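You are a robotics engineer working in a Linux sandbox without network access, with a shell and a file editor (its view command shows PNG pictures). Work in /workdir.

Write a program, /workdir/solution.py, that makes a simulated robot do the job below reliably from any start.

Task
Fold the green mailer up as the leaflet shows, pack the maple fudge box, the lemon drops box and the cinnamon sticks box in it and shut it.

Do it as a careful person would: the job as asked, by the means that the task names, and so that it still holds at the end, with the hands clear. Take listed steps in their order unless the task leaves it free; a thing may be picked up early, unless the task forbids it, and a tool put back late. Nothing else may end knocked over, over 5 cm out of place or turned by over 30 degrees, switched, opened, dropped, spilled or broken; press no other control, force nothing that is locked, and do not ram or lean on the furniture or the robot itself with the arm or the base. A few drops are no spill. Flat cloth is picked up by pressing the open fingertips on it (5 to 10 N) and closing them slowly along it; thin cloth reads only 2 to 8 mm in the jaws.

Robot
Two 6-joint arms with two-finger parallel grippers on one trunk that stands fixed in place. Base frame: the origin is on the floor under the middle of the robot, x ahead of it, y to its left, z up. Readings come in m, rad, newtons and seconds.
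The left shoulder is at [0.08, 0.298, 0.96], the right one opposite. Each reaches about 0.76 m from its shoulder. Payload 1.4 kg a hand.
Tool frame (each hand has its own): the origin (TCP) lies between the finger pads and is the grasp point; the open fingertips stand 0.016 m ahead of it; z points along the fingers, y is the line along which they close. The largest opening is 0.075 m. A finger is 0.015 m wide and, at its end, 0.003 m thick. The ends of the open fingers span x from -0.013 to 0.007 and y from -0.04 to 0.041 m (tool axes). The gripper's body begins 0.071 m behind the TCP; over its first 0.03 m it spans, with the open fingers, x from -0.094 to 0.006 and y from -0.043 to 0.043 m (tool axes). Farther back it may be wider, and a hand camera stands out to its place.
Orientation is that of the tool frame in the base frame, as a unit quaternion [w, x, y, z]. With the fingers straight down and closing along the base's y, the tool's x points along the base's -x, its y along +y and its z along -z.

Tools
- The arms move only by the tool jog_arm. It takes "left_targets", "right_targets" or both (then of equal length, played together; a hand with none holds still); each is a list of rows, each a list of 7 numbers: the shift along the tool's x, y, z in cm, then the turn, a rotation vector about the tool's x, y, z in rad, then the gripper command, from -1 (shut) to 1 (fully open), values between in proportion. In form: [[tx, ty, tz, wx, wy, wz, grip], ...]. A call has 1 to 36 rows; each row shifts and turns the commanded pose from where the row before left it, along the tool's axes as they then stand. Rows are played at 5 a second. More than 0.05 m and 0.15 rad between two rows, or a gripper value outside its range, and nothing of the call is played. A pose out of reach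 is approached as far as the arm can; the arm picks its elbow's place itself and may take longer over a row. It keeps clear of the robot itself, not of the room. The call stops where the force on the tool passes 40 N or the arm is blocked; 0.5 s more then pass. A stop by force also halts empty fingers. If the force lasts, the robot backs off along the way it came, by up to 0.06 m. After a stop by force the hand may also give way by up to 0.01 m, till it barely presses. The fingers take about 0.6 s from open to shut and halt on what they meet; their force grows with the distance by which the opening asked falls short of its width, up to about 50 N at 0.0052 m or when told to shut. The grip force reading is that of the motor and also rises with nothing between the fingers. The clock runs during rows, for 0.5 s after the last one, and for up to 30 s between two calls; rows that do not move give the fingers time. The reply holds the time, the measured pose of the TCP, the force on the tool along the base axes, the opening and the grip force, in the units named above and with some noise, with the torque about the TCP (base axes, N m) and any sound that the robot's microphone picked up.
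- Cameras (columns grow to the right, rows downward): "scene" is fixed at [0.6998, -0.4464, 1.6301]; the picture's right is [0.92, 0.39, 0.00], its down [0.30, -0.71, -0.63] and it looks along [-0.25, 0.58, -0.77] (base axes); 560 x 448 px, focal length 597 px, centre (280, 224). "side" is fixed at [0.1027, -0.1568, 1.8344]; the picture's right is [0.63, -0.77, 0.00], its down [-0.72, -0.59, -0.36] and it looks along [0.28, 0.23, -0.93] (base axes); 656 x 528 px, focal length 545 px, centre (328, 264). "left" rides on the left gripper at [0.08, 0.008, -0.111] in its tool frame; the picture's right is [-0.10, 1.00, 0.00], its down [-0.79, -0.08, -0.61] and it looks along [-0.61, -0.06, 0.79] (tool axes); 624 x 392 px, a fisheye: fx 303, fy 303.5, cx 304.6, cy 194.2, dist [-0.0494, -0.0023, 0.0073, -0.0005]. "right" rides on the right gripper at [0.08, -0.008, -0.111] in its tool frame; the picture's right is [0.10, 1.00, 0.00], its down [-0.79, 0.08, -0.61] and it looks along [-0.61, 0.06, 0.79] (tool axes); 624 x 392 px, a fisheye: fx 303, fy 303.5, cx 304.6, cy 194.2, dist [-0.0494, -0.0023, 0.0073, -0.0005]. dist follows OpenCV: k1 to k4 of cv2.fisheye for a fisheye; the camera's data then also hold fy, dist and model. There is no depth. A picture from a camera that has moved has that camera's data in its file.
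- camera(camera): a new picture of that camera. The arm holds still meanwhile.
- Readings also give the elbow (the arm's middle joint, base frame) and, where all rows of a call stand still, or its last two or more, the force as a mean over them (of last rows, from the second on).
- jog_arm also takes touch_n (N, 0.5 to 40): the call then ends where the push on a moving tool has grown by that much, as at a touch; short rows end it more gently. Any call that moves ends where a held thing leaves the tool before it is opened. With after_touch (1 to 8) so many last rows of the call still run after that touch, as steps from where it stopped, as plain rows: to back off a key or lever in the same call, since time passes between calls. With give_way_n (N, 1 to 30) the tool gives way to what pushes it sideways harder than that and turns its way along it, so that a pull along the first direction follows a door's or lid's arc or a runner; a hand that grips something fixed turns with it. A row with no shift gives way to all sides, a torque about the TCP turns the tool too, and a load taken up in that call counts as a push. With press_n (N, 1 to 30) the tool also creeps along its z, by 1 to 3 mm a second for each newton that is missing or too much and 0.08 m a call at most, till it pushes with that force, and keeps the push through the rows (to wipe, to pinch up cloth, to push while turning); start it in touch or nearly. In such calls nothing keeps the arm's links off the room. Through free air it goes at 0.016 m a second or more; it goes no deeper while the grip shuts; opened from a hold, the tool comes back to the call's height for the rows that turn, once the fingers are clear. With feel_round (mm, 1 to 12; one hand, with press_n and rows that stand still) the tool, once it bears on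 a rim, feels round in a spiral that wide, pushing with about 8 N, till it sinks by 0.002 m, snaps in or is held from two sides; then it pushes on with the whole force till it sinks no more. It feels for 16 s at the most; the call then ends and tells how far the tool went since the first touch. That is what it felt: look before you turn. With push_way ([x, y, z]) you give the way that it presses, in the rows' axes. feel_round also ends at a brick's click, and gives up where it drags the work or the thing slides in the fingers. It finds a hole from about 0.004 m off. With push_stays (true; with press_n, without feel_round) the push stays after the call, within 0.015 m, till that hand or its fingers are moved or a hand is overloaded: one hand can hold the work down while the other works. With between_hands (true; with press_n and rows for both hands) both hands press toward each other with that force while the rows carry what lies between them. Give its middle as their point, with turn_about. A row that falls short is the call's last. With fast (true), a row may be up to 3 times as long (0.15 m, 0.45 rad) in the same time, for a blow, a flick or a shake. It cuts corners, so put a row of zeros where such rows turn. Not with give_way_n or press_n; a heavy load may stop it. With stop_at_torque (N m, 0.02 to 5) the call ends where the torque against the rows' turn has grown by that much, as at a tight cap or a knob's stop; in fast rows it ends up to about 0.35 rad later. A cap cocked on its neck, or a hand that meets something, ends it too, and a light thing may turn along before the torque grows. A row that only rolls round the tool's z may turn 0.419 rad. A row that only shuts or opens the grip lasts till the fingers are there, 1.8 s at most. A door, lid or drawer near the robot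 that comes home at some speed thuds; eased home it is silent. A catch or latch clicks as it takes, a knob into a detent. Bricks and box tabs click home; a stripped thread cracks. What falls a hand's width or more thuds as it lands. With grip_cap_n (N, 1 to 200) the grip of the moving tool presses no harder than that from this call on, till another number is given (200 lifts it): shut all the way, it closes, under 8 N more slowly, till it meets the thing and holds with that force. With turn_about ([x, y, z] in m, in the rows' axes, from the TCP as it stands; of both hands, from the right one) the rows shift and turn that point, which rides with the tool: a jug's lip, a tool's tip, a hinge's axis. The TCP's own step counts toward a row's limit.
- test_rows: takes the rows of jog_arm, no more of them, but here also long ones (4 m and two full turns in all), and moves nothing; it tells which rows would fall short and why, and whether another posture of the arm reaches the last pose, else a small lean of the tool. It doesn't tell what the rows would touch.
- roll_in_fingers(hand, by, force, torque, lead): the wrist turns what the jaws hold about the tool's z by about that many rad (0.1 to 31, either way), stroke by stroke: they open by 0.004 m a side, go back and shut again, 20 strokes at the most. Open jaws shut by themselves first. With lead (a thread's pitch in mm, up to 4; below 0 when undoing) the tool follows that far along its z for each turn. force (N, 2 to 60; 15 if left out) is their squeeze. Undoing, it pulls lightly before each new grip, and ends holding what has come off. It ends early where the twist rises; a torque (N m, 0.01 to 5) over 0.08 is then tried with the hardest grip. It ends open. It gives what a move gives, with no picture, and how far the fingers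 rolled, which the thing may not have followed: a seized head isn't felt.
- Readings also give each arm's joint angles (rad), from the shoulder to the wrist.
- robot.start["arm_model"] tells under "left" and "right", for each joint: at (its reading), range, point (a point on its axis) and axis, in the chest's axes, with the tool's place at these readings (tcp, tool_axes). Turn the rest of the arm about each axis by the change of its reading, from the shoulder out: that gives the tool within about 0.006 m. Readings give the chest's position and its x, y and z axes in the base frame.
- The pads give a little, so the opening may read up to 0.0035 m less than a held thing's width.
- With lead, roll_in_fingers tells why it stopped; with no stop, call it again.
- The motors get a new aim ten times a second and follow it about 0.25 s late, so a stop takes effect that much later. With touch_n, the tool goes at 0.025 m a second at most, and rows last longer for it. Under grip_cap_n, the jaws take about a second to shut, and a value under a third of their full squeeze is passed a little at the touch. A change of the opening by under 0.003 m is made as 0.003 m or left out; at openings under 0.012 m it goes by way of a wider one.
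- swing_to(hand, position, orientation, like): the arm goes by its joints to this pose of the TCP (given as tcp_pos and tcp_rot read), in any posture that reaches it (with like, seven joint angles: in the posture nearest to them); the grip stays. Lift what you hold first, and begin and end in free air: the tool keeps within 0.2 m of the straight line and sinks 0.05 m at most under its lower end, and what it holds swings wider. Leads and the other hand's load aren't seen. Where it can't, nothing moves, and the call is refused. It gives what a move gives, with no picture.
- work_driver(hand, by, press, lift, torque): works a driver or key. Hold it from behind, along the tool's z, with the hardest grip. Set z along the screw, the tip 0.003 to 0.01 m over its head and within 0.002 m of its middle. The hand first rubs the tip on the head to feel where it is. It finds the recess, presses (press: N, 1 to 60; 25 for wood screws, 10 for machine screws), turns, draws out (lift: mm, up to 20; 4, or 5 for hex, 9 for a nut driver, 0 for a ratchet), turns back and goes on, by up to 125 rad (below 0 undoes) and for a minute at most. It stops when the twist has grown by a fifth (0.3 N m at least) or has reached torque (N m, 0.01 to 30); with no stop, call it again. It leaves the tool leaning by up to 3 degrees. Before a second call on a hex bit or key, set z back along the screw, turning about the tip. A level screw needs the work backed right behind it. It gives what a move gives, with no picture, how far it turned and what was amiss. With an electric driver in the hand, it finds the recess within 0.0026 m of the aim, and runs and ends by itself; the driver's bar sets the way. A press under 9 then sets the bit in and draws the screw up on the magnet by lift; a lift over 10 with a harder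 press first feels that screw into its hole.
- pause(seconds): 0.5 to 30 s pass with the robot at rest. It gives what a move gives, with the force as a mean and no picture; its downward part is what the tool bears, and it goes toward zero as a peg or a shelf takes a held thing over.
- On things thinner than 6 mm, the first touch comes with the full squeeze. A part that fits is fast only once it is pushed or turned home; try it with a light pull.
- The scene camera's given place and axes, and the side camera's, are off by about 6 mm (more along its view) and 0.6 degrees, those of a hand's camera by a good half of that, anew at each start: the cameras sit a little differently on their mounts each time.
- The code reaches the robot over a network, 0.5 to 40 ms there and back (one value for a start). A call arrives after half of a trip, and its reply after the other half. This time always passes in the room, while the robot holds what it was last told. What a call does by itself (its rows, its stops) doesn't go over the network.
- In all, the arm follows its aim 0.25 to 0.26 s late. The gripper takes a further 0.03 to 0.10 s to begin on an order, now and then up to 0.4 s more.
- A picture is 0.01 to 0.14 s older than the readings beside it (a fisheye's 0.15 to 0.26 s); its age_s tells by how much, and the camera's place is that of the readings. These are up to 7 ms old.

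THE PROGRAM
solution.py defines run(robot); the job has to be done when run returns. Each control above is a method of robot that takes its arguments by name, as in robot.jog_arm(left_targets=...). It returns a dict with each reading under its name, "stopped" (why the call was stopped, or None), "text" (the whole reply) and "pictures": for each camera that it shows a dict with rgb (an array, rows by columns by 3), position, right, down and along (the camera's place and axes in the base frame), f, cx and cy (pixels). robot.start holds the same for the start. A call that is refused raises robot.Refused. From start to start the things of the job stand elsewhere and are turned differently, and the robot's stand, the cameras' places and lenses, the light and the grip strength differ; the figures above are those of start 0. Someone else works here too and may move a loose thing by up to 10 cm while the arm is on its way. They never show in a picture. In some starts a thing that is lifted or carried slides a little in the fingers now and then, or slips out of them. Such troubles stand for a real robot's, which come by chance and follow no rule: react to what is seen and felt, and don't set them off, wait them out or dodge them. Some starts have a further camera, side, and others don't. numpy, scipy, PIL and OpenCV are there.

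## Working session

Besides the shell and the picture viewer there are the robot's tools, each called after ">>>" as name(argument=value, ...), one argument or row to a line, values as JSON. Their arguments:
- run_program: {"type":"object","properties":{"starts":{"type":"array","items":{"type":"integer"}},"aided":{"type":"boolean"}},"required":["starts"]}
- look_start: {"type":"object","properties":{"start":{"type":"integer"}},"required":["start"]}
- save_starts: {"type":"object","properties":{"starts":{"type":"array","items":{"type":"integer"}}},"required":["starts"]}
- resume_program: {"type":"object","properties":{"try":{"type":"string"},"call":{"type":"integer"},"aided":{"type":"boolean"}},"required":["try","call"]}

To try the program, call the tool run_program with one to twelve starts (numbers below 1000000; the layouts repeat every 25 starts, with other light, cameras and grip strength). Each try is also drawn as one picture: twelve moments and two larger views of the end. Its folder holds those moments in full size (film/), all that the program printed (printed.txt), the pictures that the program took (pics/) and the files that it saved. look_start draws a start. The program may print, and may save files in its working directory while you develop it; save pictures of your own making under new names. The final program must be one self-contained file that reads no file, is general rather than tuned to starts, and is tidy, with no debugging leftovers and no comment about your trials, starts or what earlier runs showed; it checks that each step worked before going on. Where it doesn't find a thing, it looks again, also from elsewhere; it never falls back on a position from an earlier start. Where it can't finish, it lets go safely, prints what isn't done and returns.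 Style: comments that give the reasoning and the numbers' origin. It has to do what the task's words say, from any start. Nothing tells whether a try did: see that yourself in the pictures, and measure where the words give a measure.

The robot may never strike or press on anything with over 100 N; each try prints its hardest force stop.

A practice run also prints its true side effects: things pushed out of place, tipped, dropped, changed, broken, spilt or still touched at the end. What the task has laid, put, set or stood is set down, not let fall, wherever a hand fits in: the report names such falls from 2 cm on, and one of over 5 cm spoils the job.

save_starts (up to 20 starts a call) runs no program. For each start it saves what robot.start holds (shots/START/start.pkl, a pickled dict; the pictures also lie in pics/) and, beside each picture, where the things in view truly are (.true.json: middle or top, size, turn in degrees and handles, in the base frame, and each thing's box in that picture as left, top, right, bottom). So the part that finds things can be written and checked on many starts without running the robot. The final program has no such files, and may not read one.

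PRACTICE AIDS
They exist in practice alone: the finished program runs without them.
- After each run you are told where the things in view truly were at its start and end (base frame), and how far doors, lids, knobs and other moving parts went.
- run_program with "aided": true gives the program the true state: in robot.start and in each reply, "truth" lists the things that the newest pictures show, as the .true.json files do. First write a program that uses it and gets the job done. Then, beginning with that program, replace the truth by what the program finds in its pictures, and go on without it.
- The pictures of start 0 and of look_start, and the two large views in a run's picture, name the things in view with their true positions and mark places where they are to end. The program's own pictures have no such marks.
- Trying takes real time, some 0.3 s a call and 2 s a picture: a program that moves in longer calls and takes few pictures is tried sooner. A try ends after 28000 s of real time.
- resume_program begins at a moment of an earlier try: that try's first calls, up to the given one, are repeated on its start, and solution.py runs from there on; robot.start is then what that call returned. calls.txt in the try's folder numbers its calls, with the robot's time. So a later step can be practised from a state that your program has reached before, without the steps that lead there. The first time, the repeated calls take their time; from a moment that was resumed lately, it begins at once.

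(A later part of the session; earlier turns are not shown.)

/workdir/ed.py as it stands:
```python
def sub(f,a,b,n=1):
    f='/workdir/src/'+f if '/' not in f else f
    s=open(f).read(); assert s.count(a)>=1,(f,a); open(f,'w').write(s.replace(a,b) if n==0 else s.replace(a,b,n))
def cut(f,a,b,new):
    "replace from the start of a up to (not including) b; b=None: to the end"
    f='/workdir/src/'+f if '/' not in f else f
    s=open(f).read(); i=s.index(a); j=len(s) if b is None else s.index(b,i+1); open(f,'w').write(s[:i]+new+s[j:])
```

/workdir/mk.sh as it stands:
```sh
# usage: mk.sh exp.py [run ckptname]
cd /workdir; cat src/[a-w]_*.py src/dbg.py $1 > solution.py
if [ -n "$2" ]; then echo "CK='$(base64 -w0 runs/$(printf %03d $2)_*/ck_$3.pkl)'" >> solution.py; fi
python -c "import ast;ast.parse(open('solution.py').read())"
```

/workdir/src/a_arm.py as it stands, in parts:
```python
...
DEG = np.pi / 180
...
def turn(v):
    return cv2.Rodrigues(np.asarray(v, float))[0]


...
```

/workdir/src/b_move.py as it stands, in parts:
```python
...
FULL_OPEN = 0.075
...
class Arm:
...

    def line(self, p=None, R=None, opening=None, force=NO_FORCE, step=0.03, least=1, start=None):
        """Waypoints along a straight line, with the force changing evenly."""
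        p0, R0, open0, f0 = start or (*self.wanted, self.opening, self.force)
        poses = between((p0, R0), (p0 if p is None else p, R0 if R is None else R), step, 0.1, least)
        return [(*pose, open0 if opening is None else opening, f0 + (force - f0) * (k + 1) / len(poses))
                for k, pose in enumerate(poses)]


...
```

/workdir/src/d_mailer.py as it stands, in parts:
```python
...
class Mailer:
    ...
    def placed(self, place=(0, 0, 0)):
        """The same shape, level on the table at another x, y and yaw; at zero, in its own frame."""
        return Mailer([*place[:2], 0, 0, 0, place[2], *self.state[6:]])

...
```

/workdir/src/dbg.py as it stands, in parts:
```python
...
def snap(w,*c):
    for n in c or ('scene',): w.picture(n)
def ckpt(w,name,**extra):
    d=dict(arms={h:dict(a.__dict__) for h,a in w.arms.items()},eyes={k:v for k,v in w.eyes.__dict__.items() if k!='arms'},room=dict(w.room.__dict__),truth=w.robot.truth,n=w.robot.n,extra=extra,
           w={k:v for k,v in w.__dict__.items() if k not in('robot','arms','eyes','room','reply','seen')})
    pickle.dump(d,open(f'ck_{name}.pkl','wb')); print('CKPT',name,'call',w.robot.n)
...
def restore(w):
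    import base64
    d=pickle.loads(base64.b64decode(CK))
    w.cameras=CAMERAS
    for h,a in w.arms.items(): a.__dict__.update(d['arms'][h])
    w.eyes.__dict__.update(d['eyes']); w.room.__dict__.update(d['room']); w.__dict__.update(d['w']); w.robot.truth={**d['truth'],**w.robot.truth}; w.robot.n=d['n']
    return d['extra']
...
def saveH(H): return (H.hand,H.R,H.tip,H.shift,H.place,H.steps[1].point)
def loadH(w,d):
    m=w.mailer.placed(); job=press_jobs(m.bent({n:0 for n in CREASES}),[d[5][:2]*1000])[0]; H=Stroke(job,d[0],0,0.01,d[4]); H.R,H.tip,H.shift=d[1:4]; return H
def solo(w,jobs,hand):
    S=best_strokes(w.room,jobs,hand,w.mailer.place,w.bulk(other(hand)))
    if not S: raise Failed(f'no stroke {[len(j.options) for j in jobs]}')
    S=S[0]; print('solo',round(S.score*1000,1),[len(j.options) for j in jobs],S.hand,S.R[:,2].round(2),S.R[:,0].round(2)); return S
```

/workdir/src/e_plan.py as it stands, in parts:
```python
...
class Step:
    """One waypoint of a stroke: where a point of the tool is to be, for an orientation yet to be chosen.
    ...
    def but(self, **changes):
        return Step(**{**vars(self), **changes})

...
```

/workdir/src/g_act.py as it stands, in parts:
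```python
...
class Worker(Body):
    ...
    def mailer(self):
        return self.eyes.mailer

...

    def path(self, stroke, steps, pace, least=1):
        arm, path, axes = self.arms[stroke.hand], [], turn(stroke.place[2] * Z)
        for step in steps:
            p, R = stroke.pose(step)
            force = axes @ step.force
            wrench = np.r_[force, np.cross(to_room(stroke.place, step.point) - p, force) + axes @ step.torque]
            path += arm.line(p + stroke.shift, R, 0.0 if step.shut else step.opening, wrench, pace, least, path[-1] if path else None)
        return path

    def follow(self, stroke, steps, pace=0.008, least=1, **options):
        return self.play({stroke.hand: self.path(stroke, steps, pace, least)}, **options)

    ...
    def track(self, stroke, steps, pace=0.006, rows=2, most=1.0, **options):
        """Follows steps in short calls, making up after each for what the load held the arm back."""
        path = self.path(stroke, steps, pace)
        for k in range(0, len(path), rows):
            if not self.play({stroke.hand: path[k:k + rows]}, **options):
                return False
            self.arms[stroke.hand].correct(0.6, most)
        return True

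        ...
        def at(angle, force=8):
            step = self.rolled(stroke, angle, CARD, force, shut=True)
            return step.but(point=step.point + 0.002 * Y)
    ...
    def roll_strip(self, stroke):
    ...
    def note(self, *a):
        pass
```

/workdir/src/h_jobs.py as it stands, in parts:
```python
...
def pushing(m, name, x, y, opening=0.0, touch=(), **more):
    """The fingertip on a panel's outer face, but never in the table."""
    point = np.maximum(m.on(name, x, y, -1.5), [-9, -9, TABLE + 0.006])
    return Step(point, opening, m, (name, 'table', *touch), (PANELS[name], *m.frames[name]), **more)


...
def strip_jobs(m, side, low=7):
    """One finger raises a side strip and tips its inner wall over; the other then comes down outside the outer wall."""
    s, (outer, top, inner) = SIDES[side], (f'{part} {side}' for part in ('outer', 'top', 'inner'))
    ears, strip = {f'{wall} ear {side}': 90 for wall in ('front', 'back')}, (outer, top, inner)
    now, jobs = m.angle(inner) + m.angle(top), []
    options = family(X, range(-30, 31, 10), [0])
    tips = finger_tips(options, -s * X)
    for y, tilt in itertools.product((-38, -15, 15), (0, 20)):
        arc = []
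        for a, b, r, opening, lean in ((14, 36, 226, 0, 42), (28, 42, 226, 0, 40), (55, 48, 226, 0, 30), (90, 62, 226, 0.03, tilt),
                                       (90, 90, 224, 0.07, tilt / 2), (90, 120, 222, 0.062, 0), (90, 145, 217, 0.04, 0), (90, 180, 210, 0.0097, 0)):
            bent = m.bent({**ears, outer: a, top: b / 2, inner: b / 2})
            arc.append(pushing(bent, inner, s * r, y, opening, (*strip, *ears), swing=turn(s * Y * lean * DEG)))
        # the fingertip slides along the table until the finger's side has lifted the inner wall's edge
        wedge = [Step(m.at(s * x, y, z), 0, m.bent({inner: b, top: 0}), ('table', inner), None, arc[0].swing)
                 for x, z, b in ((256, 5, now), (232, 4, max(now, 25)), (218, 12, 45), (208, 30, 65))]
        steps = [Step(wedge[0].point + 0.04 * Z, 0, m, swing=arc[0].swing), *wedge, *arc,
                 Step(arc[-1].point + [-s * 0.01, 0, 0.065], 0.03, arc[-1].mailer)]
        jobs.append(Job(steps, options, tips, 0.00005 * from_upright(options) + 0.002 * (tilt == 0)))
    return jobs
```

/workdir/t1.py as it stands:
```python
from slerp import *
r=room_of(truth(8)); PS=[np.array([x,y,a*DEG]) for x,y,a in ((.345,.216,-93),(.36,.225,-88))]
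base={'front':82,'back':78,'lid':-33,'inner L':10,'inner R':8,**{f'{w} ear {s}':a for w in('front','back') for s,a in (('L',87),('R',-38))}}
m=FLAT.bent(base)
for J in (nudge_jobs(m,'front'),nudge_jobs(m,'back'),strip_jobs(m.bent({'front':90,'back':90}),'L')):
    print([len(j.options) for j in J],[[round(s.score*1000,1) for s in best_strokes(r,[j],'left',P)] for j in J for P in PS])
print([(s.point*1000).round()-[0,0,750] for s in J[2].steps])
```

```bash
cd /workdir
python - <<'E'
from ed import *
sub('b_move.py','''        return [(*pose, open0 if opening is None else opening, f0 + (force - f0) * (k + 1) / len(poses))
                for k, pose in enumerate(poses)]''','''        opening = open0 if opening is None else opening
        shares = np.arange(1, len(poses) + 1) / len(poses)
        return [(*pose, open0 + (opening - open0) * (k if evenly else 1), f0 + (force - f0) * k) for k, pose in zip(shares, poses)]''')
sub('b_move.py','least=1, start=None):','least=1, start=None, evenly=False):')
sub('g_act.py','def path(self, stroke, steps, pace, least=1):','def path(self, stroke, steps, pace, least=1, evenly=False):')
sub('g_act.py','path[-1] if path else None)','path[-1] if path else None, evenly)')
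sub('g_act.py','path = self.path(stroke, steps, pace)\n        for k','path = self.path(stroke, steps, pace, 1, True)\n        for k')
cut('h_jobs.py','    for y, tilt in itertools.product((-38','        steps = [Step(wedge[0]','''    for y, tilt in itertools.product((-15, 0, 15), (0, 12)):
        arc = []
        for a, b, r, opening, lean in ((12, 40, 222, 0, 42), (28, 44, 219, 0, 38), (55, 46, 212, 0.035, 28), (80, 48, 206, FULL_OPEN, 12), (91, 52, 204, FULL_OPEN, tilt / 2),
                                       (91, 75, 203, FULL_OPEN, 0), (91, 100, 204, FULL_OPEN, 0), (90, 125, 208, FULL_OPEN, 0), (90, 138, 214, 0.042, 0),
                                       (90, 158, 219, 0.028, 0), (90, 180, 221, 0.0097, 0)):
            bent = m.bent({**ears, outer: a, top: b / 2, inner: b / 2})
            arc.append(pushing(bent, inner, s * r, y, opening, (*strip, *ears), swing=turn(s * Y * max(lean, tilt) * DEG)))
        # the fingertip slides along the table until the finger's side has lifted the inner wall's edge
        wedge = [Step(m.at(s * x, y, z), 0, m.bent({inner: b, top: 0}), ('table', inner), None, arc[0].swing, force=-push * Z)
                 for x, z, b, push in ((260, 3, now, 0), (256, 0, now, 2), (234, 0, max(now, 25), 2), (222, 14, 40, 0), (214, 32, 55, 0))]
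''')
sub('h_jobs.py',"0.002 * (tilt == 0)","0.002 * (tilt > 0)")
E
cat > src/e27.py <<'E'
def main(w):
    ex=restore(w); H=loadH(w,ex['H'])
    S=solo(w,strip_jobs(w.mailer.placed(),'L'),'left'); print(S.steps[1].point); w.roll_strip(S); snap(w,'scene','left'); ckpt(w,'shutL',H=saveH(H))
    st=S.steps[-2]; w.follow(S,[st.but(opening=0.03)],least=4); w.follow(S,[st.but(opening=0.03,point=st.point+0.01*X),S.steps[-1]]); w.note('off',S,S.steps[-1]); snap(w,'scene','left')
E
sh mk.sh src/e27.py 44 nudged; sed -i 's/for J in .*/for J in (strip_jobs(m.bent({"front":90,"back":90}),"L"),):/' t1.py; python t1.py
```

```text
[3, 2, 2, 1, 2, 1] [[np.float64(2.5)], [np.float64(5.5)], [np.float64(0.5)], [np.float64(0.7)], [np.float64(0.0)], [np.float64(4.5)], [], [np.float64(0.7)], [np.float64(0.0)], [np.float64(0.0)], [], []]
[array([-260, 0, 43]), array([-260, 0, 3]), array([-256, 0, 0]), array([-234, 0, 0]), array([-222, 0, 14]), array([-214, 0, 32]), array([-201, 0, 59]), array([-177, 0, 85]), array([-129, 0, 107]), array([-84, 0, 106]), array([-64, 0, 100]), array([-57, 0, 87]), array([-54, 0, 72]), array([-56, 0, 56]), array([-57, 0, 44]), array([-67, 0, 30]), array([-85, 0, 22]), array([-75, 0, 87])]
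```

```bash
cd /workdir && ls && ls src && wc -l src/[a-w]_*.py src/dbg.py && cat mk.sh
```

```text
T.pkl
cam.py
ed.py
feas.py
lib.py
mk.sh
old
pics
runs
sheet.py
shots
slerp.py
solution.py
src
src_old1
start0
t1.py
tt.py
v
a_arm.py
b_move.py
c_shape.py
d_mailer.py
dbg.py
e12.py
e13.py
e14.py
e15.py
e16.py
e17.py
e18.py
e19.py
e20.py
e21.py
e22.py
e23.py
e24.py
e25.py
e26.py
e27.py
e_plan.py
f_see.py
g_act.py
h_jobs.py
  108 src/a_arm.py
  157 src/b_move.py
   47 src/c_shape.py
  110 src/d_mailer.py
  282 src/e_plan.py
  299 src/f_see.py
  266 src/g_act.py
  185 src/h_jobs.py
  120 src/dbg.py
 1574 total
# usage: mk.sh exp.py [run ckptname]
cd /workdir; cat src/[a-w]_*.py src/dbg.py $1 > solution.py
if [ -n "$2" ]; then echo "CK='$(base64 -w0 runs/$(printf %03d $2)_*/ck_$3.pkl)'" >> solution.py; fi
python -c "import ast;ast.parse(open('solution.py').read())"
```

```bash
cd /workdir && cat src/a_arm.py src/b_move.py src/c_shape.py
```

```text
import itertools
import time

import cv2
import numpy as np
from scipy.ndimage import gaussian_filter, map_coordinates
from scipy.spatial.distance import cdist
from scipy.spatial.transform import Rotation, Slerp

X, Y, Z = np.eye(3)
HANDS = ('left', 'right')
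DEG = np.pi / 180


class Failed(Exception):
    """A step that could not be done."""


def turn(v):
    return cv2.Rodrigues(np.asarray(v, float))[0]


def turn_of(R):
    return Rotation.from_matrix(R).as_rotvec()


def unit(v):
    v = np.asarray(v, float)
    return v / np.linalg.norm(v, axis=-1, keepdims=True)


def dot(a, b):
    return (a * b).sum(-1)


def other(hand):
    return 'left' if hand == 'right' else 'right'


# ---------------------------------------------------------------- the arms
# Link lengths (m) and joint ranges (rad) are those of robot.start["arm_model"].
# Joints here: azimuth, shoulder, elbow, wrist pitch, wrist lean, roll.
BASE = {'left': np.array([0.06, 0.3, 0.96]), 'right': np.array([0.06, -0.3, 0.96])}
SHOULDER, UPPER, FORE, BEND, WRIST = 0.02, 0.264, 0.2522, 0.24, 0.074
TCP_OFF = np.array([0.044, 0, 0.1663])
Q_LOW = np.array([-2.58, -1.535, 0.30, -1.535, -1.535, -2.059])
Q_HIGH = np.array([2.58, 2.059, 3.054, 1.535, 1.535, 2.059])


def forward(hand, q):
    """TCP, tool axes, and each joint's place and axis, for any stack of joint vectors."""
    q = np.asarray(q, float)
    az, sh, el, pitch, lean, roll = (q[..., i, None] for i in range(6))
    out = np.cos(az) * X + np.sin(az) * Y
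    across = np.cos(az) * Y - np.sin(az) * X

    def link(a):
        return np.sin(a) * out + np.cos(a) * Z
    p0 = BASE[hand] + 0 * out
    p1 = p0 + SHOULDER * out
    p2 = p1 + UPPER * link(sh)
    p3 = p2 + FORE * link(sh + el - BEND)
    d, hinge = link(sh + el + pitch), link(sh + el + pitch - np.pi / 2)
    p4 = p3 + WRIST * d
    z = np.cos(lean) * d + np.sin(lean) * across
    x = np.sin(roll) * np.cross(z, hinge) - np.cos(roll) * hinge
    R = np.stack([x, np.cross(z, x), z], -1)
    return (p4 + R @ TCP_OFF, R, np.stack([p0, p1, p2, p3, p4, p4], -2),
            np.stack([Z + 0 * out, across, across, across, hinge, -z], -2))


def inverse(hand, p, R):
    """Joint vectors for tool poses; out of reach, the elbow falls below its range."""
    x, z = R[..., 0], R[..., 2]
    w = p - R @ TCP_OFF - BASE[hand]
    az = np.arctan2(w[..., 1], w[..., 0])
    out = np.stack([np.cos(az), np.sin(az), 0 * az], -1)
    lean = np.arcsin(np.clip(dot(z, np.cross(Z, out)), -1, 1))
    total = np.arctan2(dot(z, out), z[..., 2]) % (2 * np.pi)
    hinge = np.sin(total)[..., None] * Z - np.cos(total)[..., None] * out
    roll = np.arctan2(dot(x, np.cross(z, hinge)), -dot(x, hinge))
    r = dot(w, out) - WRIST * np.sin(total) - SHOULDER
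    h = w[..., 2] - WRIST * np.cos(total)
    bend = np.arccos(np.clip((r * r + h * h - UPPER ** 2 - FORE ** 2) / (2 * UPPER * FORE), -1, 1))
    sh = np.arctan2(r, h) - np.arctan2(FORE * np.sin(bend), UPPER + FORE * np.cos(bend))
    return np.stack([az, sh, bend + BEND, total - sh - bend - BEND, lean, roll], -1)


def jacobian(hand, q):
    p, _, at, axes = forward(hand, q)
    return np.vstack([np.cross(axes, p - at).T, axes.T])


def wrist_lever(hand, q):
    """The longest lever that an upright force at the fingertips has on a wrist joint."""
    p, R, at, axes = forward(hand, q)
    return np.abs(np.cross(axes, (p + 0.016 * R[..., 2])[..., None, :] - at)[..., 3:, 2]).max(-1)


def joint_room(q):
    return np.minimum(q - Q_LOW, Q_HIGH - q).min(-1)


def tool_axes(along, close):
    """Tool orientation with the fingers along one direction, closing nearest to another."""
    z = unit(along)
    y = unit(close - dot(z, close)[..., None] * z)
    return np.stack([np.cross(y, z), y, z], -1)


# ------------------------------------------------------------------ motion
# Each joint stops short of its aim by a dead band (friction over stiffness), so the
# aim is led by that much in the way the joint moves. A wanted push F is asked for as
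# the joint deflection J'F / stiffness, which presses without dragging the tip along.
DEAD_BAND = np.array([7.5, 4, 9.6, 11.5, 12, 11.4]) / 1000    # measured by moving to and fro; it grows
DEAD_BAND_RISE = np.array([0, 53, 20, 66, 200, 0]) / 1000    # by this for each metre of the hand's lever on a joint
PLAY = np.array([2, 0, 0, 6, 6, 9]) / 1000    # a link trails its motor by this much more
SAG = np.array([0, 0.002, 0.005, 0, 0, 0])
STIFFNESS = np.array([80, 80, 80, 10, 10, 10.])
TRIM = np.array([3, 4, 3, 1.8, 1.5, 1.0]) / STIFFNESS    # torques for about 8 N at the fingertips
FULL_OPEN = 0.075
NO_FORCE = np.zeros(6)    # force, and torque about the TCP


def between(a, b, step, angle, least=1):
    """Poses after a, up to b, along the straight line."""
    w = turn_of(a[1].T @ b[1])
    n = int(max(least, np.ceil(np.linalg.norm(b[0] - a[0]) / step), np.ceil(np.linalg.norm(w) / angle)))
    return [(a[0] + (b[0] - a[0]) * k / n, a[1] @ turn(w * k / n)) for k in range(1, n + 1)]


def camera_pose(picture):
    axes = np.array([picture[k] for k in ('right', 'down', 'along')]).T
    return np.array(picture['position']), Rotation.from_matrix(axes).as_matrix()


class Arm:
    """What one arm was last told, and what it was meant to do by that."""

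    def __init__(self, hand, reading):
        self.hand, self.opening = hand, FULL_OPEN
        self.lost = False    # a row fell short, so the robot's commanded pose may not be the one sent
        self.error = np.zeros(6)    # true joint angles less those read
        self.read(reading)
        self.restart()
        if hand in reading.get('pictures', ()):
            (p, R), (eye, axes) = self.pose_read, camera_pose(reading['pictures'][hand])
            self.seat = R.T @ (eye - p), R.T @ axes    # of the hand's camera

    def read(self, reading):
        w, x, y, z = reading[self.hand + '_tcp_rot']
        self.pose_read = (np.array(reading[self.hand + '_tcp_pos']), Rotation.from_quat([x, y, z, w]).as_matrix())
        self.q_read = inverse(self.hand, *self.pose_read)
        self.width = reading[self.hand + '_grip_width']
        self.load = np.array(reading[self.hand + '_contact_force'])

    def restart(self):
        """At the start and after a stop, the robot counts rows from where the tool stands."""
        self.sent, self.aim = self.pose_read, self.q_read
        self.lead, self.trim, self.force = np.zeros(6), np.zeros(6), NO_FORCE
        self.wanted = self.pose()

    def slack(self):
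        return PLAY * self.lead

    def joints(self):
        return self.q_read + self.error - self.slack()

    def pose(self):
        return forward(self.hand, self.joints())[:2]

    def correct(self, gain=0.8, most=1.0):
        """Adds what the joints fell short by to their aim: called often, this stiffens the arm up to a limit."""
        miss = inverse(self.hand, *self.wanted) - self.joints()
        miss[np.abs(miss) < [0.001, 0.001, 0.0015, 0.003, 0.003, 0.006]] = 0    # under 0.5 mm at the fingertips
        limit = TRIM * [most, most, most, 1, 1, 1]    # a wrist that is asked for more counts as blocked
        self.trim = np.clip(self.trim + gain * miss, -limit, limit)
        self.lead += 0.5 * np.abs(np.sign(miss)) * (np.sign(miss) - self.lead)    # half the way only, so as not to overshoot

    def rows(self, p, R, opening, force):
        """The jog rows that bring the tool to a true pose, pushing with a force."""
        q = inverse(self.hand, p, R) - self.error
        aim = q + jacobian(self.hand, q).T @ force / STIFFNESS
        _, axes, at, about = forward(self.hand, q)
        band = DEAD_BAND + DEAD_BAND_RISE * np.abs(np.cross(about, at[4] + 0.04 * axes[:, 2] - at)[:, 2])
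        self.lead = np.clip(self.lead + 3 * (aim - self.aim) / band, -1, 1)
        self.aim, self.wanted, self.opening, self.force = aim, (p, R), opening, force
        goal = forward(self.hand, np.clip(aim + self.trim + band * self.lead + self.slack() - SAG, Q_LOW, Q_HIGH))[:2]
        rows = []
        for p1, R1 in between(self.sent, goal, 0.049, 0.149):
            p0, R0 = self.sent
            rows.append([*(100 * R0.T @ (p1 - p0)).tolist(), *turn_of(R0.T @ R1).tolist(),
                         float(np.clip(2 * opening / FULL_OPEN - 1, -1, 1))])
            self.sent = p1, R1
        return rows

    def line(self, p=None, R=None, opening=None, force=NO_FORCE, step=0.03, least=1, start=None, evenly=False):
        """Waypoints along a straight line, with the force changing evenly."""
        p0, R0, open0, f0 = start or (*self.wanted, self.opening, self.force)
        poses = between((p0, R0), (p0 if p is None else p, R0 if R is None else R), step, 0.1, least)
        opening = open0 if opening is None else opening
        shares = np.arange(1, len(poses) + 1) / len(poses)
        return [(*pose, open0 + (opening - open0) * (k if evenly else 1), f0 + (force - f0) * k) for k, pose in zip(shares, poses)]


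class Body:
    def __init__(self, robot):
        self.robot, self.reply = robot, robot.start
        self.arms = {hand: Arm(hand, robot.start) for hand in HANDS}

    def call(self, control, **arguments):
        self.reply = getattr(self.robot, control)(**arguments)
        for arm in self.arms.values():
            arm.read(self.reply)
        return self.reply

    def wait(self, seconds):
        self.call('pause', seconds=seconds)

    def play(self, paths, **options):
        """Plays waypoints of one or both hands; the shorter list waits at its end."""
        n = max(map(len, paths.values()))
        rows = {hand: [] for hand in paths}
        for k in range(n):
            new = {hand: self.arms[hand].rows(*path[min(k, len(path) - 1)]) for hand, path in paths.items()}
            for hand, r in new.items():
                rows[hand] += r + [[0.0] * 6 + r[-1][6:]] * (max(map(len, new.values())) - len(r))
        for k in range(0, max(map(len, rows.values())), 36):
            self.call('jog_arm', **{hand + '_targets': r[k:k + 36] for hand, r in rows.items()}, **options)
            for hand in paths:
                self.arms[hand].lost |= any(key.startswith(hand + ' hand out of reach') for key in self.reply)
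                for key in self.reply:
                    if key.startswith(hand + ' hand out of reach'): print(key[:10], key[58:], self.reply[key])
            for hand in paths:
                a = self.arms[hand]; e = np.linalg.norm(a.sent[0] - a.pose_read[0]); dq = inverse(hand, *a.sent) - a.q_read
                if k + 36 >= len(rows[hand]) and (e > 0.075 or self.reply['stopped']): print('  lag', hand, round(e * 1000), dq.round(2))
            if self.reply['stopped']:
                print('Stopped:', self.reply['stopped'][:70])
                for hand in paths:
                    self.arms[hand].restart()
                return False
            if any(self.arms[hand].lost for hand in paths):
                for hand in paths:
                    if self.arms[hand].lost:
                        self.recover(hand)
                return False
        return True

    def recover(self, hand):
        """Makes the commanded pose a known one again, by swinging to where the tool is."""
        arm = self.arms[hand]
        try:
            self.call('swing_to', hand=hand, position=self.reply[hand + '_tcp_pos'], orientation=self.reply[hand + '_tcp_rot'],
                      like=self.reply[hand + '_joint angles'])
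        except self.robot.Refused as e:
            print('refused', e)
            return
        arm.restart()
        arm.lost = False

    def move(self, hand, p=None, R=None, opening=None, force=NO_FORCE, step=0.03, least=1, **options):
        return self.play({hand: self.arms[hand].line(p, R, opening, np.asarray(force, float), step, least)}, **options)

    def picture(self, camera):
        return self.robot.camera(camera=camera)['pictures'][camera]


# ------------------------------------------------------- the robot's shape
# Measured on pictures that one hand took of the other (mm, tool axes). A finger is a
# fin: at each depth behind its tip it has a thickness and reaches that far to -x.
TIP = 0.016
FIN = np.array([[0, 2.5, -5], [5, 4, -9], [10, 5, -13], [20, 8, -23], [30, 11, -33], [40, 14, -43],
                [50, 17.5, -54], [60, 21, -70], [70, 25, -94], [85, 25, -94]])
FINGER = np.array([[x, y, 16 - depth] for depth, thick, back in FIN
                   for x in np.linspace(6, back, 2 + int(depth // 18)) for y in (0, thick)]) / 1000
FINGER_EDGES = np.array([[x, y, 16 - depth] for depth in np.arange(0, 70, 2.5)
                         for x in (6, np.interp(depth, FIN[:, 0], FIN[:, 2]))
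                         for y in (0, np.interp(depth, FIN[:, 0], FIN[:, 1]))]) / 1000
RAIL = np.array([[-96, -58, -71], [9, 58, -55]]) / 1000    # the plate and racks that the fingers run on
RAIL_POINTS = np.array([[x, y, z] for x in np.linspace(*RAIL[:, 0], 4) for y in np.linspace(*RAIL[:, 1], 5) for z in RAIL[:, 2]])
HAND_BALLS = np.array([[x, y, -84, 16] for x in (-8, -44, -80) for y in (-30, 0, 30)]
                      + [[-44, 0, z, 32] for z in (-115, -145, -175, -200)] + [[-78, 0, -118, 22]]
                      + [[15, 0, -100, 9], [35, 0, -103, 9], [55, 0, -105, 9], [84, 0, -114, 21]]) / 1000


def finger_points(p, R, opening):
    both = np.vstack([(FINGER + opening / 2 * Y) * [1, side, 1] for side in (1, -1)])
    return p[..., None, :] + both @ np.swapaxes(R, -1, -2)


def hand_points(p, R, opening):
    return np.concatenate([finger_points(p, R, opening), p[..., None, :] + RAIL_POINTS @ np.swapaxes(R, -1, -2)], -2)


def arm_balls(hand, q):
    """Balls that cover the hand's body, the wrist motors and the two long links."""
    p, R, at, axes = forward(hand, q)
    shoulder, elbow, wrist, roll = (at[..., i, :] for i in range(1, 5))
    across, hinge = axes[..., 3, :], axes[..., 4, :]
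    balls = [(roll + 0.045 * hinge, 0.034), (roll + 0.072 * hinge, 0.036), (wrist + 0.05 * hinge, 0.036),
             (wrist + 0.012 * across, 0.038), (wrist - 0.012 * across, 0.038)]
    balls += [(elbow + k * (wrist - elbow), r) for k, r in ((0, 0.05), (0.2, 0.055), (0.4, 0.045), (0.6, 0.04), (0.8, 0.038))]
    balls += [(shoulder + k * (elbow - shoulder), 0.042) for k in (0.4, 0.7)]
    centres = np.concatenate([p[..., None, :] + HAND_BALLS[:, :3] @ np.swapaxes(R, -1, -2),
                              np.stack([c for c, _ in balls], -2)], -2)
    return centres, np.r_[HAND_BALLS[:, 3], [r for _, r in balls]]


def box_gap(points, low, high):
    """Signed distance from points to a box along the axes."""
    d = np.maximum(low - points, points - high)
    return np.linalg.norm(np.maximum(d, 0), axis=-1) + np.minimum(d.max(-1), 0)
```

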